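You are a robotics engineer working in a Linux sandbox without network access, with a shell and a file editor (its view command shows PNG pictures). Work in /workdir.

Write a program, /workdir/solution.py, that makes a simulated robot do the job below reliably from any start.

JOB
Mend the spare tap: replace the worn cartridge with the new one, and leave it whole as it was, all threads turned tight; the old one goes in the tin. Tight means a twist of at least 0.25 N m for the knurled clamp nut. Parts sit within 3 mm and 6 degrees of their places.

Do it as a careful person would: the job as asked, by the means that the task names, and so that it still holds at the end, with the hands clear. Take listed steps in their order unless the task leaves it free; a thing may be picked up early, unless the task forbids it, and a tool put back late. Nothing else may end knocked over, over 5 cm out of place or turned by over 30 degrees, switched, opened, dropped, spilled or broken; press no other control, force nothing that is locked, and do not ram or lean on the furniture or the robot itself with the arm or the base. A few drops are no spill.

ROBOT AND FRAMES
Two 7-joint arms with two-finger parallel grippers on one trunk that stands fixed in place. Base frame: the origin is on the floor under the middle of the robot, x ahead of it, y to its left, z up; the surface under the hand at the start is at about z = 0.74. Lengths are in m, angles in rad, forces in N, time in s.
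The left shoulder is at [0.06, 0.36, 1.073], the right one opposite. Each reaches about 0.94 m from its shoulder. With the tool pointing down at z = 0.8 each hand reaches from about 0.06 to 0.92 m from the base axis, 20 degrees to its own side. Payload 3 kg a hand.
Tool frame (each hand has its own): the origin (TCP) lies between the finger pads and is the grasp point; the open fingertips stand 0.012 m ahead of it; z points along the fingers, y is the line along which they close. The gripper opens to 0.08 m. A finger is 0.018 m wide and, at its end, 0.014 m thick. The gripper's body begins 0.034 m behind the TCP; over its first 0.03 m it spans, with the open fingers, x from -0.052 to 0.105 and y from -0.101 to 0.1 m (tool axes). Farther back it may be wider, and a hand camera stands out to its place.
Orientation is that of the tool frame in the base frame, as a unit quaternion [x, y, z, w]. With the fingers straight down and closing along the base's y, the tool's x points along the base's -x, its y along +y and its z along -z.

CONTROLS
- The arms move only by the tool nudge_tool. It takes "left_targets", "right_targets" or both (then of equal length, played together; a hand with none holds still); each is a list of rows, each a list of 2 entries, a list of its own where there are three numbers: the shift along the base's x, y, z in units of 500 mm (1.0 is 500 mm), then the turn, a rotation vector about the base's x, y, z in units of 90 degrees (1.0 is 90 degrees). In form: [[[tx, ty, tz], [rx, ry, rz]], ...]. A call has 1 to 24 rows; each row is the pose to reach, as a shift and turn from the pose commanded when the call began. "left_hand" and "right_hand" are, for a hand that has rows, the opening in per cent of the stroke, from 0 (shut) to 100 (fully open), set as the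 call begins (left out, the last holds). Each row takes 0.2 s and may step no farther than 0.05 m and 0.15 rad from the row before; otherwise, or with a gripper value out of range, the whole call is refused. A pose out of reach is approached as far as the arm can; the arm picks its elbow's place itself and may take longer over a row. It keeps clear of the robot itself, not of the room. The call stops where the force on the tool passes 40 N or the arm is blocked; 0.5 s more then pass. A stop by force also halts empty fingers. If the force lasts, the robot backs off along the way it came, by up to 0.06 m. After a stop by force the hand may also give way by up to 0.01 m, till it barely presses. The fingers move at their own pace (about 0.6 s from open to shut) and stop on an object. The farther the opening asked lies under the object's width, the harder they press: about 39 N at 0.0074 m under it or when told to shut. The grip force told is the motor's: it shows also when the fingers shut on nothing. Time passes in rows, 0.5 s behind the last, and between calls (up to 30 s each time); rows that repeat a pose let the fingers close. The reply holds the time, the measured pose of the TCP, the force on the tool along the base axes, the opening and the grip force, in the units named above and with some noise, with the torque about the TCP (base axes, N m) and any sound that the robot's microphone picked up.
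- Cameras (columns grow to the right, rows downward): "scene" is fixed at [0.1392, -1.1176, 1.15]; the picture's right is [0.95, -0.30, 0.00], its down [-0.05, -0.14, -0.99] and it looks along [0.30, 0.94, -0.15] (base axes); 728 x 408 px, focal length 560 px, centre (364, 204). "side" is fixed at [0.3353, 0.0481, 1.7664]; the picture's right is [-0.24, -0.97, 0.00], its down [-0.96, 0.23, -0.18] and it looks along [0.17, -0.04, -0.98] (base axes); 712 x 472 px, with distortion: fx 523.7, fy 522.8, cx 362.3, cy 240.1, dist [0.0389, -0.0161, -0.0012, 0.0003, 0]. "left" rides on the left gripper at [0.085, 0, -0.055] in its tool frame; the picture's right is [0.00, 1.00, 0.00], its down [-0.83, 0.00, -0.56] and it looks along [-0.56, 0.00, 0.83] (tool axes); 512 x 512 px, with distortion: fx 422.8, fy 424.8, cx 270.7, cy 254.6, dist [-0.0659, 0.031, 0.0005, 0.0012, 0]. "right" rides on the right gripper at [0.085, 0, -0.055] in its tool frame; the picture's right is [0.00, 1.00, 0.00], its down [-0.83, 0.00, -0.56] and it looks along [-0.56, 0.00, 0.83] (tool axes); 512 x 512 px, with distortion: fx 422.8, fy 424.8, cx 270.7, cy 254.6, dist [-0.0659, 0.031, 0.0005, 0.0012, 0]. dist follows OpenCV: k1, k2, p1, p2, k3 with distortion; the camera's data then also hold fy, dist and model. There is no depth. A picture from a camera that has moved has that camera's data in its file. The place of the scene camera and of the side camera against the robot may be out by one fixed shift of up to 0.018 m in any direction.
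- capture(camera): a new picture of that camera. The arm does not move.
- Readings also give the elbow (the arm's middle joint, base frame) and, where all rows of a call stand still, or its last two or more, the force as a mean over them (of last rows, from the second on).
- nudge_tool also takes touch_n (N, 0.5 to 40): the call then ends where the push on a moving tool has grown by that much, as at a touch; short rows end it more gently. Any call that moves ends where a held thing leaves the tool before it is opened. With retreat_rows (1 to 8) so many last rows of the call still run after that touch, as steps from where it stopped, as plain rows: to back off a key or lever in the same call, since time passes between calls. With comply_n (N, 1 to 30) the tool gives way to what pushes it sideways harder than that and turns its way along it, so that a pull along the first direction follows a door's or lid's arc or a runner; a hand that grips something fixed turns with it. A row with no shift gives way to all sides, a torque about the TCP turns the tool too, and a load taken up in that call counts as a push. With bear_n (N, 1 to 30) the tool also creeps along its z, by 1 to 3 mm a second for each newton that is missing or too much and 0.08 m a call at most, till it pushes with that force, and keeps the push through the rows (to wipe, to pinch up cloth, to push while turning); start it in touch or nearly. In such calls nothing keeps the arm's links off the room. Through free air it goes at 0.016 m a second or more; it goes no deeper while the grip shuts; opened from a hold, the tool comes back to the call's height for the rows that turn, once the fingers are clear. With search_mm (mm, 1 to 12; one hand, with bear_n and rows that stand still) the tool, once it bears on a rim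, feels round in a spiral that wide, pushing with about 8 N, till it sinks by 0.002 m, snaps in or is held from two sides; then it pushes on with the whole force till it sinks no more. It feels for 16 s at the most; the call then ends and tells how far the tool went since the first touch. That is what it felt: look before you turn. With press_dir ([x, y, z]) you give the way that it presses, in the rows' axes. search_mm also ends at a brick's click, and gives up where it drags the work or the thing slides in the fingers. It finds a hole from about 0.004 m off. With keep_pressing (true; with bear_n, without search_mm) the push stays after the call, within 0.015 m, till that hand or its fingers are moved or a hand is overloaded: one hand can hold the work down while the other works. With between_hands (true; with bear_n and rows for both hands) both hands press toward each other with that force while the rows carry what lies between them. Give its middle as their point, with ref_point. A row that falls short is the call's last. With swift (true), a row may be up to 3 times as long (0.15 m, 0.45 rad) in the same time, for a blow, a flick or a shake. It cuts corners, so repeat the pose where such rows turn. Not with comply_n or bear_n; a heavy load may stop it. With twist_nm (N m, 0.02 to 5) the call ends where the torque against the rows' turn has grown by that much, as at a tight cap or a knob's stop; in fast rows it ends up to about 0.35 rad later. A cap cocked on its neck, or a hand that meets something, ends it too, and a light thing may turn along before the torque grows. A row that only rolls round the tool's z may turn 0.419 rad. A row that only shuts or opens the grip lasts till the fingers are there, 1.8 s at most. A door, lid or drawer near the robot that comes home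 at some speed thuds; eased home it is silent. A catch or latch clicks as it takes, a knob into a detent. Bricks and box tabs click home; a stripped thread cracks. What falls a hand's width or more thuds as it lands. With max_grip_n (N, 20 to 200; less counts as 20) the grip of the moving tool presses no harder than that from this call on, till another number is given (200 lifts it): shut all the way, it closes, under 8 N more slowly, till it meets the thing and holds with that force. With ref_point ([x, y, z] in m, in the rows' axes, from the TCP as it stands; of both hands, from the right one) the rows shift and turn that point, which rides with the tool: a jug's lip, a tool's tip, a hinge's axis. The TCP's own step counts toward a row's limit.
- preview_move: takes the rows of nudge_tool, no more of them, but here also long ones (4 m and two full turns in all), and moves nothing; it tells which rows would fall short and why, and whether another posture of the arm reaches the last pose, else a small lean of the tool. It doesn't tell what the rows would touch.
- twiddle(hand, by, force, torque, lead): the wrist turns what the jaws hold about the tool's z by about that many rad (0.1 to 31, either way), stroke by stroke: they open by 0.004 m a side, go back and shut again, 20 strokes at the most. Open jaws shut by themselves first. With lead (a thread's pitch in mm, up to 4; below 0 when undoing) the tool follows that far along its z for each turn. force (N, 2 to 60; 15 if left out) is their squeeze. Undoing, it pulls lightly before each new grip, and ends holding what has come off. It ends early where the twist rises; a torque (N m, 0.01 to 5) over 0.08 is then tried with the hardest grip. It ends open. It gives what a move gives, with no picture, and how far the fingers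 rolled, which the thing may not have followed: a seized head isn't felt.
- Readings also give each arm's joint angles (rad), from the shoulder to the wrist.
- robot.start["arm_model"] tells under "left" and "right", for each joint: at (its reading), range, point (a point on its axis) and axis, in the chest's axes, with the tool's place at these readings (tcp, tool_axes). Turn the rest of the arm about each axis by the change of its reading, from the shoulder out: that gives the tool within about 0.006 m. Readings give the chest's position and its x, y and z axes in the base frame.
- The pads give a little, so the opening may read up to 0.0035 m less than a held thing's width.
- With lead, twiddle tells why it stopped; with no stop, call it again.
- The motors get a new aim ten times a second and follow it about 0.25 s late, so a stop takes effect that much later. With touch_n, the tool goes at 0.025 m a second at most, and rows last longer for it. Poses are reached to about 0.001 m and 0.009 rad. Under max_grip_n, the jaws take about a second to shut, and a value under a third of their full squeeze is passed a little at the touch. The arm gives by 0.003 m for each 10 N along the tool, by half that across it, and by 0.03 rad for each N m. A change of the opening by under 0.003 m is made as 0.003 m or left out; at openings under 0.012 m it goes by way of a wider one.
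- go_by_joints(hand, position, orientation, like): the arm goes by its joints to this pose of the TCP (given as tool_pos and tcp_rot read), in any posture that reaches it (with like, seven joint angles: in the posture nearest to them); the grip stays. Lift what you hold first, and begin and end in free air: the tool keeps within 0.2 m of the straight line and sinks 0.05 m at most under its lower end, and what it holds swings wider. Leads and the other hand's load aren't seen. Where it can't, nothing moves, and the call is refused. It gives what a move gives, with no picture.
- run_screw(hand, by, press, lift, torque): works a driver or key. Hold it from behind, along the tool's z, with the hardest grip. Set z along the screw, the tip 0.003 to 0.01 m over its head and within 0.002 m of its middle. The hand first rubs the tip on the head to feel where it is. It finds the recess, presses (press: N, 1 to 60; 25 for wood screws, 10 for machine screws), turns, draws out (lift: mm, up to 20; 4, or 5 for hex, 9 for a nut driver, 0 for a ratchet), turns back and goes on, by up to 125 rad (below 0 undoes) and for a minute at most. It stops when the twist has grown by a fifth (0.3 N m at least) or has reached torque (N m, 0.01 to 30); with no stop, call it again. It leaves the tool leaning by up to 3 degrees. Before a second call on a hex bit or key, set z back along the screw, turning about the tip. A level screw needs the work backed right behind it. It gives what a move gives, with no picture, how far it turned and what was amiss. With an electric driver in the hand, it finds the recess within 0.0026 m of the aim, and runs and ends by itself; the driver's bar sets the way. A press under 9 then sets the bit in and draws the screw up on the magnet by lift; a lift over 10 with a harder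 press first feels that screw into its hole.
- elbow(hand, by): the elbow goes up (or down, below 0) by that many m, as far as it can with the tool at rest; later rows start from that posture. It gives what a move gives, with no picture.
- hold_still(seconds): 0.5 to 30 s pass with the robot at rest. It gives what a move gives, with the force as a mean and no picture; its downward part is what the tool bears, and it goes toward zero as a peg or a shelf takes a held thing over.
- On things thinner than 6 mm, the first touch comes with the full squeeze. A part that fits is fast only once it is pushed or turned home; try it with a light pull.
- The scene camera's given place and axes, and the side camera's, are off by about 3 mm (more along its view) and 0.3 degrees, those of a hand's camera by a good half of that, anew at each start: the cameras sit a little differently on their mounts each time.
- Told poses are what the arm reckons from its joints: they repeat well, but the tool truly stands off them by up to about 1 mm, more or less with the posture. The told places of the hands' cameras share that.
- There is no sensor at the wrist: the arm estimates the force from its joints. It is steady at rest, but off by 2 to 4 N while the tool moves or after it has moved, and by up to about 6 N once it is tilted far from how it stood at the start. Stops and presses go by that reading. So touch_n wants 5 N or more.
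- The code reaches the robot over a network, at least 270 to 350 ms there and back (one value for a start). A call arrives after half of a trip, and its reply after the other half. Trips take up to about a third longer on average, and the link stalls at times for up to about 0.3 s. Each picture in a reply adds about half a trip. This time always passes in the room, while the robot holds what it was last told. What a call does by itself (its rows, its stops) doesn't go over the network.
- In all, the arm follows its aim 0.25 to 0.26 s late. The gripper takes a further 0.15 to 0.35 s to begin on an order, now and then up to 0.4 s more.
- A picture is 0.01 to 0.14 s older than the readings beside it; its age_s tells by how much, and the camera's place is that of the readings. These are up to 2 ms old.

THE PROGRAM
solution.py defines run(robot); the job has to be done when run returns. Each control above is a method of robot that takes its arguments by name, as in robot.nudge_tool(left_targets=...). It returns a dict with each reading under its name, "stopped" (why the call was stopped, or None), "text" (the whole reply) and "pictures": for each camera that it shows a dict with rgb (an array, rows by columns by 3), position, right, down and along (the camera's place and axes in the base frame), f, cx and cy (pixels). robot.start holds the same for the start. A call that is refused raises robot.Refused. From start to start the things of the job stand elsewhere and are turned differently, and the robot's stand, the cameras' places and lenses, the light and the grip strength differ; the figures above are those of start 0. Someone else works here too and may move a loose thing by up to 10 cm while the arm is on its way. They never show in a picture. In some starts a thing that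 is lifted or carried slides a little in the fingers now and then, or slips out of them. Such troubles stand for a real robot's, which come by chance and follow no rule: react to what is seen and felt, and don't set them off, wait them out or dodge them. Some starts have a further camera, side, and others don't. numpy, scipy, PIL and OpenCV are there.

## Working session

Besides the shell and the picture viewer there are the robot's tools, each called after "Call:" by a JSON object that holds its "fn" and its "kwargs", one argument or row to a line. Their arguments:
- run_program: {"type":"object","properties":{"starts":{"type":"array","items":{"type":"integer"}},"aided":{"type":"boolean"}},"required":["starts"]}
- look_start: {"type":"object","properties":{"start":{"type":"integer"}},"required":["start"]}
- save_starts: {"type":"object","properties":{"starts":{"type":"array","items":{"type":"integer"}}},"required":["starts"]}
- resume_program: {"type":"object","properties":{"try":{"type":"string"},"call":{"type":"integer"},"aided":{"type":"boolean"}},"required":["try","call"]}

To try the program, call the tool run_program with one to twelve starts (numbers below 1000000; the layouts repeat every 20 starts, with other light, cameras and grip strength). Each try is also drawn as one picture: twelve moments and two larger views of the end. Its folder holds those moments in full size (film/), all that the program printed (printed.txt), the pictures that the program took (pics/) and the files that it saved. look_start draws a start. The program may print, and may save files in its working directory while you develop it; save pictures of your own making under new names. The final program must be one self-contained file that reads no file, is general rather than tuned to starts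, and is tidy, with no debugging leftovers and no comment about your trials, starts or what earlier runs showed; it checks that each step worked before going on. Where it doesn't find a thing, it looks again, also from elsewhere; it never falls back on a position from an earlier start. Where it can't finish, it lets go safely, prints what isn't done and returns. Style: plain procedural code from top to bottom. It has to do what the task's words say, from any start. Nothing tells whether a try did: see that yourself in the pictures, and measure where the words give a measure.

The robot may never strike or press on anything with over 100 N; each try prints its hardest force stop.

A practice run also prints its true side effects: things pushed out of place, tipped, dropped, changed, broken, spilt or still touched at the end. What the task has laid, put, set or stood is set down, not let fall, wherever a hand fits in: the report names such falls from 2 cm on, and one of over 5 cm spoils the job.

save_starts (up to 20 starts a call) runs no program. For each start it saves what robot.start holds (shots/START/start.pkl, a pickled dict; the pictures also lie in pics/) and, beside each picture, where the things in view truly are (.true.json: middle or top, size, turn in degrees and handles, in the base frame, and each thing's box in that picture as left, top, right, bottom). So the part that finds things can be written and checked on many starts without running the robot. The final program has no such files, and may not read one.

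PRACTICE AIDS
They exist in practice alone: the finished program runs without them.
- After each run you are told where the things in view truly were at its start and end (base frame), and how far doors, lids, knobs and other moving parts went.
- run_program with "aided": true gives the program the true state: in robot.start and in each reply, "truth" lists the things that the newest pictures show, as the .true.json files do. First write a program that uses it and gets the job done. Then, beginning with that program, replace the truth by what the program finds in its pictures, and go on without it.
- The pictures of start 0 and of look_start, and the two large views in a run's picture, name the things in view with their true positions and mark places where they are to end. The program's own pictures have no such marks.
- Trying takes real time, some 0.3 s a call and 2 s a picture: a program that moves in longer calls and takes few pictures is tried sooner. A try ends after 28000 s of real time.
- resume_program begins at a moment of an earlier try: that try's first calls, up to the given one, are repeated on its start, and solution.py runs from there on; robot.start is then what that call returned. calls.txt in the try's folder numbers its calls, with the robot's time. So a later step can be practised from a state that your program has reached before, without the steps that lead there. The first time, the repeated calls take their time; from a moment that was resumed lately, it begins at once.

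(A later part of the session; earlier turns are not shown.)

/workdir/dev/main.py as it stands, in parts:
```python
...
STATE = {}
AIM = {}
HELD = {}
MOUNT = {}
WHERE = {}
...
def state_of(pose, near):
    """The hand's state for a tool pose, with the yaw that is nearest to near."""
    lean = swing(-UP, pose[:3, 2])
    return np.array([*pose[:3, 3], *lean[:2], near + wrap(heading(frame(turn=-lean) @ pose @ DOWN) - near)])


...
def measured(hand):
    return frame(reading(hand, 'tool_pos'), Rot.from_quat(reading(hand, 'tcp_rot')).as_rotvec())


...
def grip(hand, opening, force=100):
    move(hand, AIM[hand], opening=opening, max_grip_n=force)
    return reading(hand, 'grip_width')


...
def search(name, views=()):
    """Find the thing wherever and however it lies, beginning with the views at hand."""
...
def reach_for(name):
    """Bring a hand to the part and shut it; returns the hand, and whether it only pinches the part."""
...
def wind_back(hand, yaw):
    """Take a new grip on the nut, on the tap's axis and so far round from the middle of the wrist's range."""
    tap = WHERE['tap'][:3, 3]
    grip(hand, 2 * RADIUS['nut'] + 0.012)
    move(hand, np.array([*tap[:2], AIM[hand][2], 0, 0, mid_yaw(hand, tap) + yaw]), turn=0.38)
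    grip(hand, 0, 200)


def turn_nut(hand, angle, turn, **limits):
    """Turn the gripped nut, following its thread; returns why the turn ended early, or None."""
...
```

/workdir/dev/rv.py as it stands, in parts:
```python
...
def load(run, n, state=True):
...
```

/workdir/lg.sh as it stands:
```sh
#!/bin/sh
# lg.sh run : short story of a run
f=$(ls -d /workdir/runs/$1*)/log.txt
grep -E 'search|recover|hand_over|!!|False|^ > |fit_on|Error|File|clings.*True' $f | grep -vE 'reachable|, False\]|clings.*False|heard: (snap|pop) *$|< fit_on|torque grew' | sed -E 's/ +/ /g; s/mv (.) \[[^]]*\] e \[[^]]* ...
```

Call:
{"fn": "run_program", "kwargs": {
  "starts": [40,41,42,43,44,45,46,47,48,49],
  "aided": true
}}

```text
start 40: the program ran to its end; ended at 639 s after 333 calls; force stops 1, the hardest at 40 N; side effects: none; picture: runs/032_start40/film.png
truly, at the start (base frame, m): new cartridge middle [0.429, -0.037, 0.776], turned -151.0 degrees; dome cover middle [0.533, -0.05, 0.842], turned -90.0 degrees; spare tap lever middle [0.5, -0.05, 0.876], turned -90.0 degrees; scrap tray top [0.642, 0.069, 0.744], turned -91.0 degrees; swivel spout middle [0.481, 0.232, 0.825], turned -90.0 degrees; filter housing middle [0.623, 0.24, 0.798], turned -90.0 degrees; filter housing middle [0.623, 0.33, 0.798], turned -90.0 degrees; spout holder middle [0.498, 0.232, 0.751], turned -90.0 degrees; tin middle [0.642, 0.069, 0.753], turned -91.0 degrees; filter housing middle [0.623, 0.42, 0.798], turned -90.0 degrees; brown pizza box lid flap middle [0.685, -0.381, 0.741], turned to 0.0 degrees (shut 90.0, open 0.0); centring ring middle [0.383, 0.244, 0.746], turned -90.0 degrees; centring ring middle [0.383, 0.322, 0.746], turned -90.0 degrees
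truly, at the end (base frame, m): new cartridge middle [0.533, -0.05, 0.841], turned -151.0 degrees; dome cover middle [0.533, -0.05, 0.842], turned -87.0 degrees; spare tap lever middle [0.5, -0.05, 0.876], turned -91.0 degrees; worn cartridge middle [0.642, 0.07, 0.78], turned -176.0 degrees; scrap tray top [0.642, 0.069, 0.744], turned -91.0 degrees; swivel spout middle [0.481, 0.232, 0.825], turned -90.0 degrees; centring ring middle [0.383, 0.4, 0.746], turned -90.0 degrees; centring ring middle [0.383, 0.322, 0.746], turned -90.0 degrees; filter base middle [0.503, 0.46, 0.763], turned -90.0 degrees; centring ring middle [0.383, 0.244, 0.746], turned -90.0 degrees; filter housing middle [0.623, 0.42, 0.798], turned -90.0 degrees; filter housing middle [0.623, 0.33, 0.798], turned -90.0 degrees; spout holder middle [0.498, 0.232, 0.751], turned -90.0 degrees; filter housing middle [0.623, 0.24, 0.798], turned -90.0 degrees; brown pizza box left lid wing middle [0.578, -0.49, 0.741], turned to 0.0 degrees (shut 90.0, open 0.0); housing seal middle [0.383, 0.675, 0.743], turned -90.0 degrees
truly, parts that move: brown pizza box lid flap turns from 90 (shut) to 0 (open) degrees: 0 at the start, 0 to 0 on the way, 0 at the end; brown pizza box left lid wing turns from 90 (shut) to 0 (open) degrees: 0 at the start, 0 to 0 on the way, 0 at the end; brown pizza box left back ear turns from 90 (shut) to 0 (open) degrees: 0 at the start, 0 to 0 on the way, 0 at the end; brown pizza box lid turns from 90 (shut) to 0 (open) degrees: 0 at the start, 0 to 0 on the way, 0 at the end; brown pizza box right lid wing turns from 90 (shut) to 0 (open) degrees: 0 at the start, 0 to 0 on the way, 0 at the end
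The tap is mended, and the worn cartridge is in the tin.

start 41: the program ran to its end; ended at 691 s after 365 calls; force stops 0; side effects: none; picture: runs/032_start41/film.png
truly, at the start (base frame, m): new cartridge middle [0.664, 0.03, 0.776], turned 111.0 degrees; dome cover middle [0.583, -0.05, 0.842], turned -90.0 degrees; spare tap lever middle [0.55, -0.05, 0.876], turned -90.0 degrees; scrap tray top [0.514, 0.106, 0.744], turned -175.0 degrees; swivel spout middle [0.53, 0.232, 0.825], turned -90.0 degrees; filter housing middle [0.673, 0.24, 0.798], turned -90.0 degrees; filter housing middle [0.673, 0.33, 0.798], turned -90.0 degrees; spout holder middle [0.548, 0.232, 0.751], turned -90.0 degrees; centring ring middle [0.433, 0.244, 0.746], turned -90.0 degrees; tin middle [0.514, 0.106, 0.753], turned -175.0 degrees; filter housing middle [0.673, 0.42, 0.798], turned -90.0 degrees; centring ring middle [0.433, 0.322, 0.746], turned -90.0 degrees; centring ring middle [0.433, 0.4, 0.746], turned -90.0 degrees
truly, at the end (base frame, m): new cartridge middle [0.583, -0.05, 0.841], turned 111.0 degrees; dome cover middle [0.583, -0.05, 0.842], turned -70.0 degrees; spare tap lever middle [0.55, -0.05, 0.876], turned -90.0 degrees; worn cartridge middle [0.514, 0.106, 0.78], turned -77.0 degrees; scrap tray top [0.514, 0.106, 0.744], turned -175.0 degrees; centring ring middle [0.433, 0.4, 0.746], turned -90.0 degrees; centring ring middle [0.433, 0.322, 0.746], turned -90.0 degrees; swivel spout middle [0.53, 0.232, 0.825], turned -90.0 degrees; centring ring middle [0.433, 0.244, 0.746], turned -90.0 degrees; filter base middle [0.553, 0.46, 0.763], turned -90.0 degrees; filter housing middle [0.673, 0.42, 0.798], turned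 -90.0 degrees; spout holder middle [0.548, 0.232, 0.751], turned -90.0 degrees; filter housing middle [0.673, 0.33, 0.798], turned -90.0 degrees; brown pizza box left lid wing middle [0.629, -0.49, 0.741], turned to 0.0 degrees (shut 90.0, open 0.0); filter housing middle [0.673, 0.24, 0.798], turned -90.0 degrees
truly, parts that move: brown pizza box left lid wing turns from 90 (shut) to 0 (open) degrees: 0 at the start, 0 to 0 on the way, 0 at the end; brown pizza box lid flap turns from 90 (shut) to 0 (open) degrees: 0 at the start, 0 to 0 on the way, 0 at the end; brown pizza box lid turns from 90 (shut) to 0 (open) degrees: 0 at the start, 0 to 0 on the way, 0 at the end; brown pizza box right lid wing turns from 90 (shut) to 0 (open) degrees: 0 at the start, 0 to 0 on the way, 0 at the end; brown pizza box left back ear turns from 90 (shut) to 0 (open) degrees: 0 at the start, 0 to 0 on the way, 0 at the end
The tap is mended, and the worn cartridge is in the tin.

start 42: the program ran to its end; ended at 776 s after 432 calls; force stops 0; side effects: none; picture: runs/032_start42/film.png
truly, at the start (base frame, m): new cartridge middle [0.535, 0.181, 0.776], turned 178.0 degrees; dome cover middle [0.483, 0.05, 0.842], turned -90.0 degrees; spare tap lever middle [0.45, 0.05, 0.876], turned -90.0 degrees; scrap tray top [0.548, -0.085, 0.744], turned -90.0 degrees; filter housing middle [0.573, 0.34, 0.798], turned -90.0 degrees; swivel spout middle [0.43, 0.332, 0.825], turned -90.0 degrees; filter housing middle [0.573, 0.43, 0.798], turned -90.0 degrees; brown pizza box lid flap middle [0.635, -0.281, 0.741], turned to 0.0 degrees (shut 90.0, open 0.0); filter housing middle [0.573, 0.52, 0.798], turned -90.0 degrees; tin middle [0.548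, -0.085, 0.753], turned -90.0 degrees; brown pizza box lid middle [0.635, -0.393, 0.741], turned to 0.0 degrees (shut 90.0, open 0.0); spout holder middle [0.448, 0.332, 0.751], turned -90.0 degrees; leaflet middle [0.792, 0.109, 0.873], turned -87.0 degrees; brown pizza box right lid wing middle [0.742, -0.39, 0.741], turned to 0.0 degrees (shut 90.0, open 0.0); brown pizza box left lid wing middle [0.528, -0.39, 0.741], turned to 0.0 degrees (shut 90.0, open 0.0); leaflet middle [0.766, 0.56, 0.873], turned -90.0 degrees
truly, at the end (base frame, m): new cartridge middle [0.483, 0.05, 0.841], turned 177.0 degrees; dome cover middle [0.483, 0.05, 0.842], turned -110.0 degrees; spare tap lever middle [0.45, 0.05, 0.876], turned -90.0 degrees; worn cartridge middle [0.549, -0.086, 0.78], turned -95.0 degrees; scrap tray top [0.548, -0.085, 0.744], turned -90.0 degrees; swivel spout middle [0.43, 0.332, 0.825], turned -90.0 degrees; centring ring middle [0.333, 0.422, 0.746], turned -90.0 degrees; centring ring middle [0.333, 0.344, 0.746], turned -90.0 degrees; filter housing middle [0.573, 0.43, 0.798], turned -90.0 degrees; centring ring middle [0.333, 0.5, 0.746], turned -90.0 degrees; filter housing middle [0.573, 0.34, 0.798], turned -90.0 degrees; spout holder middle [0.448, 0.332, 0.751], turned -90.0 degrees; filter housing middle [0.573, 0.52, 0.798], turned -90.0 degrees; filter base middle [0.453, 0.56, 0.763], turned -90.0 degrees; brown pizza box left lid wing middle [0.528, -0.39, 0.741], turned to 0.0 degrees (shut 90.0, open 0.0); brown pizza box left back ear middle [0.519, -0.51, 0.741], turned to 0.0 degrees (shut 90.0, open 0.0)
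truly, parts that move: brown pizza box lid flap turns from 90 (shut) to 0 (open) degrees: 0 at the start, 0 to 0 on the way, 0 at the end; brown pizza box lid turns from 90 (shut) to 0 (open) degrees: 0 at the start, 0 to 0 on the way, 0 at the end; brown pizza box right lid wing turns from 90 (shut) to 0 (open) degrees: 0 at the start, 0 to 0 on the way, 0 at the end; brown pizza box left lid wing turns from 90 (shut) to 0 (open) degrees: 0 at the start, 0 to 0 on the way, 0 at the end; brown pizza box left back ear turns from 90 (shut) to 0 (open) degrees: 0 at the start, 0 to 0 on the way, 0 at the end; brown pizza box left side turns from 90 (shut) to 0 (open) degrees: 0 at the start, 0 to 0 on the way, 0 at the end; brown pizza box back wall turns from 90 (shut) to 0 (open) degrees: -0 at the start, -0 to -0 on the way, -0 at the end
The tap is mended, and the worn cartridge is in the tin.

start 43: the program ran to its end; ended at 990 s after 542 calls; force stops 0; side effects: none; picture: runs/032_start43/film.png
truly, at the start (base frame, m): new cartridge middle [0.541, 0.124, 0.776], turned 71.0 degrees; dome cover middle [0.483, 0.0, 0.842], turned -90.0 degrees; spare tap lever middle [0.45, 0.0, 0.876], turned -90.0 degrees; scrap tray top [0.548, -0.135, 0.744], turned -90.0 degrees; filter housing middle [0.573, 0.29, 0.798], turned -90.0 degrees; filter housing middle [0.573, 0.38, 0.798], turned -90.0 degrees; swivel spout middle [0.43, 0.282, 0.825], turned -90.0 degrees; filter housing middle [0.573, 0.47, 0.798], turned -90.0 degrees; spout holder middle [0.448, 0.282, 0.751], turned -90.0 degrees; leaflet middle [0.767, 0.51, 0.873], turned -90.0 degrees; carbon cartridge middle [0.573, 0.587, 0.795], turned -90.0 degrees; filter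 base middle [0.453, 0.51, 0.763], turned -90.0 degrees; tin middle [0.548, -0.135, 0.753], turned -90.0 degrees; centring ring middle [0.333, 0.294, 0.746], turned -90.0 degrees; leaflet middle [0.792, -0.005, 0.873], turned -98.0 degrees; centring ring middle [0.333, 0.372, 0.746], turned -90.0 degrees
truly, at the end (base frame, m): new cartridge middle [0.483, 0.0, 0.841], turned 70.0 degrees; dome cover middle [0.483, 0.0, 0.842], turned 12.0 degrees; spare tap lever middle [0.45, 0.0, 0.876], turned -89.0 degrees; worn cartridge middle [0.546, -0.135, 0.78], turned -102.0 degrees; scrap tray top [0.548, -0.135, 0.744], turned -90.0 degrees; swivel spout middle [0.43, 0.282, 0.825], turned -90.0 degrees; centring ring middle [0.333, 0.372, 0.746], turned -90.0 degrees; centring ring middle [0.333, 0.45, 0.746], turned -90.0 degrees; filter housing middle [0.573, 0.38, 0.798], turned -90.0 degrees; centring ring middle [0.333, 0.294, 0.746], turned -90.0 degrees; filter housing middle [0.573, 0.47, 0.798], turned -90.0 degrees; filter base middle [0.453, 0.51, 0.763], turned -90.0 degrees; filter housing middle [0.573, 0.29, 0.798], turned -90.0 degrees; spout holder middle [0.448, 0.282, 0.751], turned -90.0 degrees; brown pizza box left lid wing middle [0.529, -0.44, 0.741], turned to 0.0 degrees (shut 90.0, open 0.0); carbon cartridge middle [0.573, 0.587, 0.795], turned -90.0 degrees
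truly, parts that move: brown pizza box left lid wing turns from 90 (shut) to 0 (open) degrees: 0 at the start, 0 to 0 on the way, 0 at the end; brown pizza box left back ear turns from 90 (shut) to 0 (open) degrees: 0 at the start, 0 to 0 on the way, 0 at the end; brown pizza box lid turns from 90 (shut) to 0 (open) degrees: 0 at the start, 0 to 0 on the way, 0 at the end; brown pizza box lid flap turns from 90 (shut) to 0 (open) degrees: 0 at the start, 0 to 0 on the way, 0 at the end
The tap is mended, and the worn cartridge is in the tin.

start 44: the program ran to its end; ended at 706 s after 396 calls; force stops 0; side effects: none; picture: runs/032_start44/film.png
truly, at the start (base frame, m): new cartridge middle [0.489, -0.05, 0.776], turned -16.0 degrees; dome cover middle [0.533, 0.05, 0.842], turned -90.0 degrees; spare tap lever middle [0.5, 0.05, 0.876], turned -90.0 degrees; scrap tray top [0.598, -0.085, 0.744], turned -90.0 degrees; swivel spout middle [0.48, 0.332, 0.825], turned -90.0 degrees; filter housing middle [0.623, 0.34, 0.798], turned -90.0 degrees; filter housing middle [0.623, 0.43, 0.798], turned -90.0 degrees; tin middle [0.598, -0.085, 0.753], turned -90.0 degrees; brown pizza box lid flap middle [0.685, -0.281, 0.741], turned to 0.0 degrees (shut 90.0, open 0.0); spout holder middle [0.498, 0.332, 0.751], turned -90.0 degrees; brown pizza box left lid wing middle [0.578, -0.39, 0.741], turned to 0.0 degrees (shut 90.0, open 0.0); brown pizza box lid middle [0.685, -0.393, 0.741], turned to 0.0 degrees (shut 90.0, open 0.0); leaflet middle [0.863, 0.069, 0.873], turned -86.0 degrees; centring ring middle [0.383, 0.344, 0.746], turned -90.0 degrees; filter housing middle [0.623, 0.52, 0.798], turned -90.0 degrees
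truly, at the end (base frame, m): new cartridge middle [0.533, 0.05, 0.841], turned -16.0 degrees; dome cover middle [0.533, 0.05, 0.842], turned 174.0 degrees; spare tap lever middle [0.5, 0.05, 0.876], turned -90.0 degrees; worn cartridge middle [0.598, -0.085, 0.78], turned -95.0 degrees; scrap tray top [0.598, -0.085, 0.744], turned -90.0 degrees; swivel spout middle [0.48, 0.332, 0.825], turned -90.0 degrees; centring ring middle [0.383, 0.422, 0.746], turned -90.0 degrees; centring ring middle [0.383, 0.344, 0.746], turned -90.0 degrees; spout holder middle [0.498, 0.332, 0.751], turned -90.0 degrees; filter housing middle [0.623, 0.43, 0.798], turned -90.0 degrees; filter housing middle [0.623, 0.34, 0.798], turned -90.0 degrees; filter base middle [0.503, 0.56, 0.763], turned -90.0 degrees; housing seal middle [0.383, 0.601, 0.743], turned -90.0 degrees; filter housing middle [0.623, 0.52, 0.798], turned -90.0 degrees; brown pizza box left lid wing middle [0.578, -0.39, 0.741], turned to 0.0 degrees (shut 90.0, open 0.0); brown pizza box left back ear middle [0.569, -0.51, 0.741], turned to 0.0 degrees (shut 90.0, open 0.0)
truly, parts that move: brown pizza box lid flap turns from 90 (shut) to 0 (open) degrees: 0 at the start, 0 to 0 on the way, 0 at the end; brown pizza box left lid wing turns from 90 (shut) to 0 (open) degrees: 0 at the start, 0 to 0 on the way, 0 at the end; brown pizza box lid turns from 90 (shut) to 0 (open) degrees: 0 at the start, 0 to 0 on the way, 0 at the end; brown pizza box left back ear turns from 90 (shut) to 0 (open) degrees: 0 at the start, 0 to 0 on the way, 0 at the end; brown pizza box right lid wing turns from 90 (shut) to 0 (open) degrees: 0 at the start, 0 to 0 on the way, 0 at the end
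The tap is mended, and the worn cartridge is in the tin.

start 45: the program ran to its end; ended at 848 s after 496 calls; force stops 0; side effects: none; picture: runs/032_start45/film.png
truly, at the start (base frame, m): new cartridge middle [0.347, -0.05, 0.776], turned 147.0 degrees; dome cover middle [0.533, 0.0, 0.842], turned -90.0 degrees; spare tap lever middle [0.5, 0.0, 0.876], turned -90.0 degrees; scrap tray top [0.534, 0.119, 0.744], turned -168.0 degrees; swivel spout middle [0.48, 0.282, 0.825], turned -90.0 degrees; filter housing middle [0.623, 0.29, 0.798], turned -90.0 degrees; filter housing middle [0.623, 0.38, 0.798], turned -90.0 degrees; spout holder middle [0.498, 0.282, 0.751], turned -90.0 degrees; tin middle [0.534, 0.119, 0.753], turned -168.0 degrees; centring ring middle [0.383, 0.294, 0.746], turned -90.0 degrees; filter housing middle [0.623, 0.47, 0.798], turned -90.0 degrees; centring ring middle [0.383, 0.372, 0.746], turned -90.0 degrees; brown pizza box lid flap middle [0.685, -0.331, 0.741], turned to 0.0 degrees (shut 90.0, open 0.0); brown pizza box left lid wing middle [0.579, -0.44, 0.741], turned to 0.0 degrees (shut 90.0, open 0.0)
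truly, at the end (base frame, m): new cartridge middle [0.533, 0.0, 0.841], turned 148.0 degrees; dome cover middle [0.533, 0.0, 0.842], turned 180.0 degrees; spare tap lever middle [0.5, 0.0, 0.876], turned -90.0 degrees; worn cartridge middle [0.535, 0.12, 0.78], turned -75.0 degrees; scrap tray top [0.534, 0.119, 0.744], turned -168.0 degrees; swivel spout middle [0.48, 0.282, 0.825], turned -90.0 degrees; centring ring middle [0.383, 0.372, 0.746], turned -90.0 degrees; centring ring middle [0.383, 0.45, 0.746], turned -90.0 degrees; centring ring middle [0.383, 0.294, 0.746], turned -90.0 degrees; housing seal middle [0.383, 0.551, 0.743], turned -90.0 degrees; filter base middle [0.503, 0.51, 0.763], turned -90.0 degrees; filter housing middle [0.623, 0.38, 0.798], turned -90.0 degrees; spout holder middle [0.498, 0.282, 0.751], turned -90.0 degrees; filter housing middle [0.623, 0.47, 0.798], turned -90.0 degrees; filter housing middle [0.623, 0.29, 0.798], turned -90.0 degrees; brown pizza box left lid wing middle [0.579, -0.44, 0.741], turned to 0.0 degrees (shut 90.0, open 0.0)
truly, parts that move: brown pizza box lid flap turns from 90 (shut) to 0 (open) degrees: 0 at the start, 0 to 0 on the way, 0 at the end; brown pizza box left lid wing turns from 90 (shut) to 0 (open) degrees: 0 at the start, 0 to 0 on the way, 0 at the end; brown pizza box left back ear turns from 90 (shut) to 0 (open) degrees: 0 at the start, 0 to 0 on the way, 0 at the end; brown pizza box lid turns from 90 (shut) to 0 (open) degrees: 0 at the start, 0 to 0 on the way, 0 at the end; brown pizza box right lid wing turns from 90 (shut) to 0 (open) degrees: 0 at the start, 0 to 0 on the way, 0 at the end; brown pizza box back wall turns from 90 (shut) to 0 (open) degrees: -0 at the start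, -0 to -0 on the way, -0 at the end
The tap is mended, and the worn cartridge is in the tin.

start 46: the program ran to its end; ended at 741 s after 411 calls; force stops 0; side effects: none; picture: runs/032_start46/film.png
truly, at the start (base frame, m): new cartridge middle [0.631, -0.012, 0.776], turned -133.0 degrees; dome cover middle [0.533, -0.1, 0.842], turned -90.0 degrees; spare tap lever middle [0.5, -0.1, 0.876], turned -90.0 degrees; scrap tray top [0.598, -0.235, 0.744], turned -90.0 degrees; swivel spout middle [0.481, 0.182, 0.825], turned -90.0 degrees; filter housing middle [0.623, 0.19, 0.798], turned -90.0 degrees; filter housing middle [0.623, 0.28, 0.798], turned -90.0 degrees; spout holder middle [0.498, 0.182, 0.751], turned -90.0 degrees; brown pizza box lid flap middle [0.685, -0.431, 0.741], turned to 0.0 degrees (shut 90.0, open 0.0); tin middle [0.598, -0.235, 0.753], turned -90.0 degrees; brown pizza box left lid wing middle [0.578, -0.54, 0.741], turned to 0.0 degrees (shut 90.0, open 0.0); filter housing middle [0.623, 0.37, 0.798], turned -90.0 degrees
truly, at the end (base frame, m): new cartridge middle [0.533, -0.1, 0.841], turned -133.0 degrees; dome cover middle [0.533, -0.1, 0.842], turned -85.0 degrees; spare tap lever middle [0.5, -0.1, 0.876], turned -90.0 degrees; worn cartridge middle [0.599, -0.234, 0.78], turned 154.0 degrees; scrap tray top [0.598, -0.235, 0.744], turned -90.0 degrees; centring ring middle [0.383, 0.35, 0.746], turned -90.0 degrees; housing seal middle [0.383, 0.451, 0.743], turned -90.0 degrees; filter base middle [0.503, 0.41, 0.763], turned -90.0 degrees; centring ring middle [0.383, 0.272, 0.746], turned -90.0 degrees; swivel spout middle [0.481, 0.182, 0.825], turned -90.0 degrees; housing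 seal middle [0.383, 0.538, 0.743], turned -90.0 degrees; filter housing middle [0.623, 0.37, 0.798], turned -90.0 degrees; centring ring middle [0.383, 0.194, 0.746], turned -90.0 degrees; filter housing middle [0.623, 0.28, 0.798], turned -90.0 degrees; carbon cartridge middle [0.623, 0.487, 0.795], turned -90.0 degrees; housing seal middle [0.383, 0.625, 0.743], turned -90.0 degrees
truly, parts that move: brown pizza box lid flap turns from 90 (shut) to 0 (open) degrees: 0 at the start, 0 to 0 on the way, 0 at the end; brown pizza box left lid wing turns from 90 (shut) to 0 (open) degrees: 0 at the start, 0 to 0 on the way, 0 at the end; brown pizza box lid turns from 90 (shut) to 0 (open) degrees: 0 at the start, 0 to 0 on the way, 0 at the end; brown pizza box left back ear turns from 90 (shut) to 0 (open) degrees: 0 at the start, 0 to 0 on the way, 0 at the end
The tap is mended, and the worn cartridge is in the tin.

start 47: the program ran to its end; ended at 762 s after 412 calls; force stops 0; side effects: none; picture: runs/032_start47/film.png
truly, at the start (base frame, m): new cartridge middle [0.608, 0.23, 0.776], turned -172.0 degrees; dome cover middle [0.533, 0.05, 0.842], turned -90.0 degrees; spare tap lever middle [0.5, 0.05, 0.876], turned -90.0 degrees; scrap tray top [0.598, -0.085, 0.744], turned -90.0 degrees; swivel spout middle [0.48, 0.332, 0.825], turned -90.0 degrees; filter housing middle [0.623, 0.34, 0.798], turned -90.0 degrees; filter housing middle [0.623, 0.43, 0.798], turned -90.0 degrees; spout holder middle [0.498, 0.332, 0.751], turned -90.0 degrees; filter housing middle [0.623, 0.52, 0.798], turned -90.0 degrees; centring ring middle [0.383, 0.344, 0.746], turned -90.0 degrees; centring ring middle [0.383, 0.422, 0.746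], turned -90.0 degrees; leaflet middle [0.816, 0.56, 0.873], turned -90.0 degrees; filter base middle [0.503, 0.56, 0.763], turned -90.0 degrees; leaflet middle [0.837, 0.06, 0.873], turned -77.0 degrees; tin middle [0.598, -0.085, 0.753], turned -90.0 degrees; centring ring middle [0.383, 0.5, 0.746], turned -90.0 degrees
truly, at the end (base frame, m): new cartridge middle [0.533, 0.05, 0.841], turned 172.0 degrees; dome cover middle [0.533, 0.05, 0.842], turned -167.0 degrees; spare tap lever middle [0.5, 0.05, 0.876], turned -89.0 degrees; worn cartridge middle [0.599, -0.086, 0.78], turned -92.0 degrees; scrap tray top [0.598, -0.085, 0.744], turned -90.0 degrees; swivel spout middle [0.48, 0.332, 0.825], turned -90.0 degrees; centring ring middle [0.383, 0.422, 0.746], turned -90.0 degrees; centring ring middle [0.383, 0.344, 0.746], turned -90.0 degrees; centring ring middle [0.383, 0.5, 0.746], turned -90.0 degrees; spout holder middle [0.498, 0.332, 0.751], turned -90.0 degrees; filter housing middle [0.623, 0.43, 0.798], turned -90.0 degrees; filter housing middle [0.623, 0.34, 0.798], turned -90.0 degrees; filter base middle [0.503, 0.56, 0.763], turned -90.0 degrees; housing seal middle [0.383, 0.601, 0.743], turned -90.0 degrees; filter housing middle [0.623, 0.52, 0.798], turned -90.0 degrees; brown pizza box left lid wing middle [0.578, -0.39, 0.741], turned to 0.0 degrees (shut 90.0, open 0.0)
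truly, parts that move: brown pizza box left lid wing turns from 90 (shut) to 0 (open) degrees: 0 at the start, 0 to 0 on the way, 0 at the end; brown pizza box left back ear turns from 90 (shut) to 0 (open) degrees: 0 at the start, 0 to 0 on the way, 0 at the end; brown pizza box lid flap turns from 90 (shut) to 0 (open) degrees: 0 at the start, 0 to 0 on the way, 0 at the end; brown pizza box lid turns from 90 (shut) to 0 (open) degrees: 0 at the start, 0 to 0 on the way, 0 at the end; brown pizza box right lid wing turns from 90 (shut) to 0 (open) degrees: 0 at the start, 0 to 0 on the way, 0 at the end
The tap is mended, and the worn cartridge is in the tin.

start 48: the program ran to its end; ended at 712 s after 391 calls; force stops 0; side effects: none; picture: runs/032_start48/film.png
truly, at the start (base frame, m): new cartridge middle [0.564, 0.115, 0.776], turned -42.0 degrees; dome cover middle [0.483, 0.05, 0.842], turned -90.0 degrees; spare tap lever middle [0.45, 0.05, 0.876], turned -90.0 degrees; scrap tray top [0.429, 0.219, 0.744], turned -115.0 degrees; swivel spout middle [0.431, 0.332, 0.825], turned -90.0 degrees; filter housing middle [0.573, 0.34, 0.798], turned -90.0 degrees; spout holder middle [0.448, 0.332, 0.751], turned -90.0 degrees; centring ring middle [0.333, 0.344, 0.746], turned -90.0 degrees; filter housing middle [0.573, 0.43, 0.798], turned -90.0 degrees; tin middle [0.429, 0.219, 0.753], turned -115.0 degrees; centring ring middle [0.333, 0.422, 0.746], turned -90.0 degrees; brown pizza box lid flap middle [0.635, -0.281, 0.741], turned to 0.0 degrees (shut 90.0, open 0.0); filter housing middle [0.573, 0.52, 0.798], turned -90.0 degrees; centring ring middle [0.333, 0.5, 0.746], turned -90.0 degrees; leaflet middle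 [0.793, 0.11, 0.873], turned -81.0 degrees; filter base middle [0.453, 0.56, 0.763], turned -90.0 degrees
truly, at the end (base frame, m): new cartridge middle [0.483, 0.05, 0.841], turned -43.0 degrees; dome cover middle [0.483, 0.05, 0.842], turned -93.0 degrees; spare tap lever middle [0.45, 0.05, 0.876], turned -90.0 degrees; worn cartridge middle [0.428, 0.217, 0.78], turned 27.0 degrees; scrap tray top [0.429, 0.219, 0.744], turned -115.0 degrees; swivel spout middle [0.431, 0.332, 0.825], turned -90.0 degrees; centring ring middle [0.333, 0.422, 0.746], turned -90.0 degrees; centring ring middle [0.333, 0.344, 0.746], turned -90.0 degrees; filter housing middle [0.573, 0.43, 0.798], turned -90.0 degrees; centring ring middle [0.333, 0.5, 0.746], turned -90.0 degrees; filter housing middle [0.573, 0.34, 0.798], turned -90.0 degrees; spout holder middle [0.448, 0.332, 0.751], turned -90.0 degrees; filter housing middle [0.573, 0.52, 0.798], turned -90.0 degrees; filter base middle [0.453, 0.56, 0.763], turned -90.0 degrees; brown pizza box left lid wing middle [0.528, -0.39, 0.741], turned to 0.0 degrees (shut 90.0, open 0.0); tin middle [0.429, 0.219, 0.753], turned -115.0 degrees
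truly, parts that move: brown pizza box lid flap turns from 90 (shut) to 0 (open) degrees: 0 at the start, 0 to 0 on the way, 0 at the end; brown pizza box left lid wing turns from 90 (shut) to 0 (open) degrees: 0 at the start, 0 to 0 on the way, 0 at the end; brown pizza box lid turns from 90 (shut) to 0 (open) degrees: 0 at the start, 0 to 0 on the way, 0 at the end; brown pizza box right lid wing turns from 90 (shut) to 0 (open) degrees: 0 at the start, 0 to 0 on the way, 0 at the end; brown pizza box back wall turns from 90 (shut) to 0 (open) degrees: -0 at the start, -0 to -0 on the way, -0 at the end; brown pizza box left side turns from 90 (shut) to 0 (open) degrees: 0 at the start, 0 to 0 on the way, 0 at the end; brown pizza box left back ear turns from 90 (shut) to 0 (open) degrees: 0 at the start, 0 to 0 on the way, 0 at the end
The tap is mended, and the worn cartridge is in the tin.

start 49: the program ran to its end; ended at 1036 s after 587 calls; force stops 0; side effects: none; picture: runs/032_start49/film.png
truly, at the start (base frame, m): new cartridge middle [0.508, 0.205, 0.776], turned 115.0 degrees; dome cover middle [0.483, 0.05, 0.842], turned -90.0 degrees; spare tap lever middle [0.45, 0.05, 0.876], turned -90.0 degrees; scrap tray top [0.548, -0.085, 0.744], turned -90.0 degrees; filter housing middle [0.573, 0.34, 0.798], turned -90.0 degrees; swivel spout middle [0.43, 0.332, 0.825], turned -90.0 degrees; filter housing middle [0.573, 0.43, 0.798], turned -90.0 degrees; filter housing middle [0.573, 0.52, 0.798], turned -90.0 degrees; spout holder middle [0.448, 0.332, 0.751], turned -90.0 degrees; tin middle [0.548, -0.085, 0.753], turned -90.0 degrees; leaflet middle [0.766, 0.56, 0.873], turned -90.0 degrees; filter base middle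 [0.453, 0.56, 0.763], turned -90.0 degrees; centring ring middle [0.333, 0.344, 0.746], turned -90.0 degrees; centring ring middle [0.333, 0.422, 0.746], turned -90.0 degrees; brown pizza box lid flap middle [0.635, -0.281, 0.741], turned to 0.0 degrees (shut 90.0, open 0.0); centring ring middle [0.333, 0.5, 0.746], turned -90.0 degrees
truly, at the end (base frame, m): new cartridge middle [0.483, 0.05, 0.841], turned 157.0 degrees; dome cover middle [0.483, 0.05, 0.842], turned -96.0 degrees; spare tap lever middle [0.45, 0.05, 0.876], turned -89.0 degrees; worn cartridge middle [0.549, -0.084, 0.78], turned -119.0 degrees; scrap tray top [0.548, -0.085, 0.744], turned -90.0 degrees; swivel spout middle [0.43, 0.332, 0.825], turned -90.0 degrees; centring ring middle [0.333, 0.422, 0.746], turned -90.0 degrees; centring ring middle [0.333, 0.344, 0.746], turned -90.0 degrees; filter housing middle [0.573, 0.43, 0.798], turned -90.0 degrees; centring ring middle [0.333, 0.5, 0.746], turned -90.0 degrees; filter housing middle [0.573, 0.34, 0.798], turned -90.0 degrees; spout holder middle [0.448, 0.332, 0.751], turned -90.0 degrees; filter housing middle [0.573, 0.52, 0.798], turned -90.0 degrees; filter base middle [0.453, 0.56, 0.763], turned -90.0 degrees; brown pizza box left lid wing middle [0.528, -0.39, 0.741], turned to 0.0 degrees (shut 90.0, open 0.0); brown pizza box left back ear middle [0.519, -0.51, 0.741], turned to 0.0 degrees (shut 90.0, open 0.0)
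truly, parts that move: brown pizza box lid flap turns from 90 (shut) to 0 (open) degrees: 0 at the start, 0 to 0 on the way, 0 at the end; brown pizza box left lid wing turns from 90 (shut) to 0 (open) degrees: 0 at the start, 0 to 0 on the way, 0 at the end; brown pizza box lid turns from 90 (shut) to 0 (open) degrees: 0 at the start, 0 to 0 on the way, 0 at the end; brown pizza box left back ear turns from 90 (shut) to 0 (open) degrees: 0 at the start, 0 to 0 on the way, 0 at the end; brown pizza box left side turns from 90 (shut) to 0 (open) degrees: 0 at the start, 0 to 0 on the way, 0 at the end; brown pizza box back wall turns from 90 (shut) to 0 (open) degrees: -0 at the start, -0 to -0 on the way, -0 at the end; brown pizza box right lid wing turns from 90 (shut) to 0 (open) degrees: 0 at the start, 0 to 0 on the way, 0 at the end
The tap is mended, and the worn cartridge is in the tin.
```

```bash
cd /workdir; grep -n -B4 -A3 'passed its limit' runs/032_start40/log.txt | cut -c1-260 | head -12; for s in 43 45 49; do echo == $s; ./lg.sh 032_start$s 170 22 | grep -v '^ > \(survey\|withdraw\|check\)'; done
```

```text
370-   > press_home dome t=525
371-     mv r [ 0.5333 -0.0502  0.901   0.      0.      0.9496] e [0.2 0.4 0.1] [-0.1  0.1  0.3] F [-0.2, 0.0, -2.1] Tz 0.11 w 0.0724 j7 -0.257
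372-     mv r [ 0.5334 -0.0502  0.901   0.      0.     -0.0043] e [0.4 0.3 0.2] [ 0.1 -0.   0.2] F [0.5, -0.7, -1.8] Tz -0.01 w 0.0281 j7 0.646
373-     mv r [ 0.5334 -0.0502  0.892   0.      0.     -0.0043] e [0.3 0.1 0. ] [0.1 0.  0.4] F [0.2, 0.2, -0.8] Tz 0.23 w 0.0281 j7 0.649
374:     mv r [ 0.5349 -0.0497  0.8723  0.002   0.002   0.002 ] e [0. 0. 0.] [0. 0. 0.] F [-0.9, -0.2, -1.4] Tz 0.15 w 0.0281 j7 0.66 !! heard: snap stopped in row 20 (right hand): the force on the tool passed its limit at 40 N (the readings are from after th
375-     mv r [ 0.5349 -0.0497  0.892   0.002   0.002   0.002 ] e [-0.2 -0.2 -0.2] [ 0.  -0.1  0. ] F [-0.5, -0.8, -3.3] Tz -0.07 w 0.0281 j7 0.649
376-     mv r [ 0.5349 -0.0497  0.892   0.002   0.002   0.002 ] e [-0.2 -0.1 -0.3] [ 0.  -0.1  0. ] F [-0.5, -0.9, -3.4] Tz -0.08 w 0.08 j7 0.649
377-     mv r [ 0.5349 -0.0497  0.9011  0.002   0.002   0.002 ] e [-0.4 -0.1 -0.4] [ 0.  -0.1  0. ] F [-0.4, -0.5, -4.0] Tz 0.17 w 0.08 j7 0.644
== 43
 > lay_aside lever t=56
 > lay_aside dome t=102
 mv l F [0.6, 0.0, -0.7] Tz -0.05 w 0.0266 j7 -0.354 !! stopped in row 1 (left hand): the held thing left the tool; the commanded pose is now the measured one
 !! Dropped in set_down: dome
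 > recover dome t=122
 > search dome t=126
 < search -> None [0.4784 0.0001 0.8444] tilt 37.4 yaw -154.2 TRUE [0.469, -0.004, 0.859] foot 0.823 tilt 38 yaw 1.0 cpu 7.2
 < recover -> None cpu 7.2
 > lay_aside nut t=210
 > lay_aside worn t=306
 > fit_on new t=345
 > fit_on nut t=577
 > fit_on dome t=741
 > fit_on lever t=816
 !! Dropped in put_on: lever
 > recover lever t=848
 mv l F [0.3, -0.2, -2.1] Tz -0.1 w 0.0 j7 -0.478 !! heard: thud stopped in row 1 (left hand): the held thing left the tool; the commanded pose is now the measured one
 > search lever t=851
 < search -> None [0.4788 0.1284 0.766 ] tilt 180.0 yaw 157.9 TRUE [0.511, 0.115, 0.753] foot 0.740 tilt 180 yaw -22.0 cpu 10.0
 < recover -> None cpu 10.0
 > hand_over left t=901
== 45
 > lay_aside lever t=54
 > lay_aside dome t=101
 > lay_aside nut t=140
 > lay_aside worn t=230
 > fit_on new t=266
 > fit_on nut t=488
 mv l F [1.1, 2.7, -1.8] Tz -0.01 w 0.0384 j7 0.058 !! stopped in row 7 (left hand): the held thing left the tool; the commanded pose is now the measured one
 !! Dropped in pick_up: nut
 !! Dropped in fetch: nut
 > recover nut t=514
 > search nut t=518
 < search -> None [ 0.524 -0.1414 0.74 ] tilt 0.0 yaw -0.0 TRUE [0.524, -0.142, 0.753] foot 0.740 tilt 0 yaw 0.0 cpu 2.3
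 < recover -> None cpu 2.3
 > fit_on dome t=710
 > fit_on lever t=773
== 49
 > lay_aside lever t=55
 > lay_aside dome t=103
 > lay_aside nut t=141
 > lay_aside worn t=235
 > fit_on new t=272
 mv l F [-2.0, 0.2, -0.5] Tz -0.23 w 0.0 j7 -0.162 !! stopped in row 8 (left hand): the held thing left the tool; the commanded pose is now the measured one
 !! Dropped in pick_up: new
 !! Dropped in fetch: new
 > recover new t=291
 > search new t=295
 < search -> None [0.5071 0.2008 0.7396] tilt 0.0 yaw -0.0 TRUE [0.506, 0.201, 0.776] foot 0.740 tilt 0 yaw 211.0 cpu 2.9
 < recover -> None cpu 2.9
 mv l F [-0.4, 1.0, -0.6] Tz -0.07 w 0.0 j7 -0.058 !! heard: thud stopped in row 5 (left hand): the held thing left the tool; the commanded pose is now the measured one
 !! Dropped in put_on: new
 > recover new t=337
 > search new t=340
 < search -> None [0.5096 0.2266 0.7577] tilt 90.4 yaw -83.4 TRUE [0.511, 0.263, 0.758] foot 0.733 tilt 90 yaw 266.0 cpu 2.6
 < recover -> None cpu 2.6
 = look_in_hand right -> [v63, [0.5076 0.218 0.7965] tilt 90.4 yaw -83.3] seen False merit [0.29, 0.16, 0.64, 0.58] grip [21. -0.1 -1.2] pitch -105.2 TRUE [0.51, 0.252, 0
 > hand_over right t=384
 = look_in_hand right -> [v64, [ 0.4199 -0.0759 1.039 ] tilt 89.9 yaw 55.7] seen False merit [0.29, 0.16, 0.64, 0.58] grip [21. -0.1 -1.2] pitch -105.2 TRUE [0.42, -0.042
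```

```bash
cd /workdir; grep -n '> fit_on dome' -B3 runs/032_start41/log.txt | cut -c1-150; T=$(grep '> fit_on dome' runs/032_start41/log.txt | sed 's/.*t=//'); awk -v t=$T '$2>t-3 && $2<t+3' runs/032_start41/calls.txt; grep -A16 '> tighten' runs/032_start41/log.txt | sed -E 's/ +/ /g' | cut -c1-150 | tail -16
```

```text
370-     = cartridge_offset [v70, v71, v72, v73] -> [ 0.0002  0.     -0.    ] merit 0.65 off [0.16 0.02] lat 0.05 
371-   < clamp -> True  cpu 1.9
372- < fit_on -> None  cpu 3.0
373: > fit_on dome t=532
283 529.3 s nudge_tool
284 529.7 s capture
285 531.8 s nudge_tool
286 532.2 s capture
287 533.6 s preview_move
 mv r [ 0.5826 -0.0497 0.8454 0.0003 -0.002 0.3296] e [0. 0. 0.] [0. 0. 0.9] F [0.8, -1.1, 0.4] Tz -0.01 w 0.0614 j7 0.508
 mv r [ 0.5825 -0.0495 0.8454 0. 0. 1.5485] e [ 0.3 -0.7 -0.1] [-0.3 0.2 0.9] F [-0.4, 0.1, -0.2] Tz -0.06 w 0.0614 j7 -0.59
 mv r [ 0.5825 -0.0495 0.8454 0. 0. 1.5485] e [ 0.1 -0.2 0.3] [-0.3 0. 0.5] F [0.1, 1.0, 0.0] Tz -0.4 w 0.0486 j7 -0.581
 mv r [ 0.5825 -0.0495 0.8454 0. 0. 1.5085] e [ 0.5 -0. 0. ] [-0. 0. 1.] F [0.3, 0.5, 2.5] Tz 0.36 w 0.0484 j7 -0.553
 mv r [ 0.5825 -0.0495 0.8454 0. 0. 1.4685] e [0.5 0.2 0. ] [-0.1 -0.1 1.4] F [2.9, 1.4, 2.0] Tz -0.26 w 0.0484 j7 -0.524
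 mv r [ 0.5825 -0.0495 0.8454 0. 0. 1.4285] e [0.5 0.3 0. ] [-0. -0.2 1.7] F [2.8, 1.5, 2.5] Tz 0.69 w 0.0484 j7 -0.492
 mv r [ 0.5825 -0.0495 0.8454 0. 0. 1.4285] e [-0.4 -0.3 0.2] [-0. -0.2 1. ] F [0.4, -0.2, 0.2] Tz 0.12 w 0.0653 j7 -0.482
 < tighten -> True 
 mv r [ 0.5825 -0.0495 0.8454 0. 0. 1.4285] e [-0.4 -0.2 0.1] [-0. -0.2 1. ] F [0.4, -0.3, 0.4] Tz 0.11 w 0.0653 j7 -0.482
 mv r [ 0.5825 -0.0495 0.8904 0. 0. 1.4285] e [ 0.1 -0.1 -0.3] [-0. -0.2 0.9] F [0.6, 1.5, 0.0] Tz -0.06 w 0.0653 j7 -0.529
 mv r [ 0.5825 -0.0495 0.901 0. 0. 1.4285] e [-0.1 -0.1 -0.1] [-0. -0.2 1.1] F [1.3, 1.2, 0.1] Tz -0.19 w 0.0653 j7 -0.541
 mv r [ 0.5825 -0.0495 0.905 0. 0. -0.4515] e [-0.5 0.1 0.1] [-0. -0.1 0.8] F [-0.9, -0.5, 1.2] Tz -0.06 w 0.0653 j7 1.173
 mv r [ 0.5825 -0.0495 0.905 0. 0. -0.4515] e [-0. -0.6 -0.1] [-0. -0.1 0.5] F [-0.5, 0.5, 0.8] Tz -0.02 w 0.0653 j7 1.176
 mv r [ 0.5825 -0.0495 0.905 0. 0. 1.5485] e [ 0.4 -0.2 0.1] [-0.2 0. 0.5] F [0.3, -0.4, 0.8] Tz 0.04 w 0.0653 j7 -0.642
 mv r [ 0.5825 -0.0495 0.905 0. 0. 3.5485] e [ 0.2 -0.4 -0.2] [ 0. -0.2 0.2] F [0.2, 0.8, 1.0] Tz 0.05 w 0.0653 j7 -2.461
 = tap_seen [v67, v68, v69] -> [ 0.5826 -0.0495 0.74 ] tilt 0.1 yaw 0.3 
```

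```bash
cd /workdir; cat > /tmp/tq.py <<'EOF'
import re,glob,sys
for f in sorted(glob.glob('runs/%s*/log.txt'%sys.argv[1])):
    L=open(f).read().split('\n')
    for i,l in enumerate(L):
        if '> tighten' in l:
            out=[]
            for m in L[i-1:i]+L[i+1:]:
                if '< tighten' in m: out.append(m.split()[-1]); break
                g=re.search(r'\] \[([^\]]*)\] F .* Tz (\S+) w (\S+)',m)
                if g: out.append('%s%s/%s'%('o' if float(g[3])>0.055 else '',g[1].split()[2],g[2]))
            print(f[5:16],' '.join(out))
EOF
python3 /tmp/tq.py 032 | cut -c1-260; python3 - <<'EOF'
import pickle
d=pickle.load(open('/workdir/shots/0/start.pkl','rb')); print([k for k in d])
EOF
```

```text
032_start40 0./-0.17 o0.8/-0.01 o1.2/0.21 1.1/0.33 1.4/0.59 1.6/0.22 1.5/0.78 o1.2/0.24 True
032_start41 0./-0.1 o0.9/-0.01 o0.9/-0.06 0.5/-0.4 1./0.36 1.4/-0.26 1.7/0.69 o1./0.12 True
032_start42 0./-0.29 o0.6/-0.04 o0.9/-0.09 0.2/-0.44 1.2/-0.11 1.4/0.24 1.8/0.48 1.6/0.49 1.7/0.44 1.4/0.46 1.3/0.13 1.3/0.36 o1.2/-0.04 True
032_start43 0./-0.11 o0.7/0.05 o1.2/0.01 0.7/-0.11 1.3/0.39 0.9/0.07 1./0.28 0.9/-0.06 0.6/-0.04 1.2/0.19 1.6/0.39 1.7/0.49 o0.5/-0.01 True
032_start44 0./-0.56 o0.8/-0.09 o1.2/-0.03 0.9/0.04 1.2/0.42 1.5/0.43 1.6/0.17 1.8/0.68 o1./0.04 True
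032_start45 0./-0.23 o0.6/0.04 o1.1/0.03 0.9/-0.09 1.2/0.16 1.4/0.49 1.6/0.16 1.8/0.65 2./0.6 1.8/0.63 1.8/0.36 1.6/0.3 o1.4/-0.03 True
032_start46 0./-0.53 o0.9/0.05 o1.3/0.06 0.7/-0.31 0.9/0.39 1./0.62 1.1/-0.08 1.6/0.62 1.7/0.29 2.1/0.35 2.2/1.11 o2.3/0.1 True
032_start47 0./-0.42 o0.6/0.0 o1.2/-0.11 1.1/0.12 1.4/0.43 1.7/0.55 1.8/0.32 2./0.34 1.8/0.74 o0.7/-0.06 True
032_start48 0./-0.33 o0.7/0.06 o1.5/0.11 0.7/0.08 1.3/0.15 1.6/0.36 1.9/0.66 2.2/0.83 o1.1/0.0 True
032_start49 0./-0.25 o0.6/0.01 o0.5/0.13 0.5/0.03 1.3/0.26 1.3/0.43 1.6/0.44 1.6/0.64 1.3/0.39 1./0.28 1.2/0.3 1./0.32 o0.4/0.11 True
['stopped', 'text', 'time_s', 'left_tool_pos', 'left_tcp_rot', 'left_force', 'left_ft_torque', 'left_grip_width', 'left_grasp_force', 'left_joint angles', 'left_elbow', 'right_tool_pos', 'right_tcp_rot', 'right_force', 'right_ft_torque', 'right_grip_width', 'right_grasp_force', 'right_joint angles', 'right_elbow', 'chest position', 'chest axes', 'pictures', 'arm_model']
```

```bash
cd /workdir; cat > /tmp/ny.py <<'EOF'
import glob,pickle,sys
for d in sorted(glob.glob('runs/%s*/'%sys.argv[1])):
    seq=[]
    for f in sorted(glob.glob(d+'v*.pkl')):
        v=pickle.load(open(f,'rb'))
        for t in v['truth']:
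            if 'nut' in t['name'] and t['centre'][2]>0.83 and t['centre'][2]<0.846:
                x=(t['yaw'],t['centre'][2])
                if not seq or seq[-1]!=x: seq.append(x)
    print(d[5:16],seq)
print([t for t in v['truth']][0])
EOF
python3 /tmp/ny.py 032 | cut -c1-400
```

```text
032_start40 [(-90.0, 0.839), (-95.0, 0.844), (-115.0, 0.839)]
032_start41 [(-90.0, 0.839), (-86.0, 0.844), (-107.0, 0.839)]
032_start42 [(-90.0, 0.839), (2.0, 0.844), (-21.0, 0.839)]
032_start43 [(-90.0, 0.839), (-61.0, 0.844), (-81.0, 0.839)]
032_start44 [(-90.0, 0.839), (-76.0, 0.844), (-96.0, 0.839)]
032_start45 [(-90.0, 0.839), (-91.0, 0.844), (-113.0, 0.839)]
032_start46 [(-90.0, 0.839), (-23.0, 0.844), (-49.0, 0.839)]
032_start47 [(-90.0, 0.839), (-21.0, 0.844), (-20.0, 0.844), (-41.0, 0.839)]
032_start48 [(-90.0, 0.839), (-35.0, 0.844), (-24.0, 0.844), (-44.0, 0.839)]
032_start49 [(-90.0, 0.839), (-179.0, 0.844), (160.0, 0.839)]
{'name': 'new cartridge', 'centre': [0.483, 0.05, 0.841], 'size': [0.035, 0.035, 0.072], 'yaw': 157.0, 'tilt': 0, 'foot_top_z': [0.805, 0.877]}
```

```bash
cd /workdir; T=$(grep '> fit_on dome' runs/032_start43/log.txt | sed 's/.*t=//'); awk -v t=$T '$2>t-3 && $2<t+3' runs/032_start43/calls.txt; grep '> fit_on dome' -B3 runs/032_start43/log.txt | cut -c1-100; cat > /tmp/t2.py <<'EOF'

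import pickle, glob
def run(robot):
    STATE.update(robot=robot, reply=robot.start, moved=[], snapped=False)
    fs = sorted(glob.glob('/workdir/runs/032_start43/v*.pkl'))
    d = [x for x in (pickle.load(open(f, 'rb')) for f in fs) if x['t'] <= robot.start['time_s'] + 0.1][-1]
    WHERE.update(d['WHERE']); HELD.update(d['HELD']); AIM.update(d['AIM']); MOUNT.update(d['MOUNT'])
    STATE['map'] = pickle.load(open('/workdir/runs/032_start43/map.pkl', 'rb'))
    hand = reach_for('nut')[0]
    def state(tag):
        ts = []
        for _ in range(5):
            r = robot.hold_still(seconds=0.5); ts.append(r[hand + '_ft_torque'][2])
        STATE['reply'] = r
        tr = [t['yaw'] for t in robot.capture(camera=hand)['truth'] if 'nut' in t['name']]
        print(tag, '%.1f err %.2f' % (np.degrees(AIM[hand][5] - y0), np.degrees(state_of(measured(hand), AIM[hand][5])[5] - AIM[hand][5])), 'T %.2f sd %.2f' % (np.mean(ts), np.std(ts)), 'nut', tr, r[hand + '_grasp_force'])
    wind_back(hand, 0); y0 = AIM[hand][5]
    state('grip')
    for i in range(10):
        turn_nut(hand, 0.05, 0.025, rest=2); state('undo')
    for i in range(16):
        turn_nut(hand, -0.05, 0.025, rest=2); state('do')
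    grip(hand, 0.065); state('open')
EOF
cat dev/main.py /tmp/t2.py > solution.py
```

```text
417 738.6 s nudge_tool
418 739.0 s capture
419 741.1 s nudge_tool
420 741.4 s capture
     = cartridge_offset [v90, v91, v92, v93] -> [ 0.     -0.0001 -0.    ] merit 0.67 off [ 0.04 -0.0
   < clamp -> True  cpu 1.8
 < fit_on -> None  cpu 2.8
 > fit_on dome t=741
```

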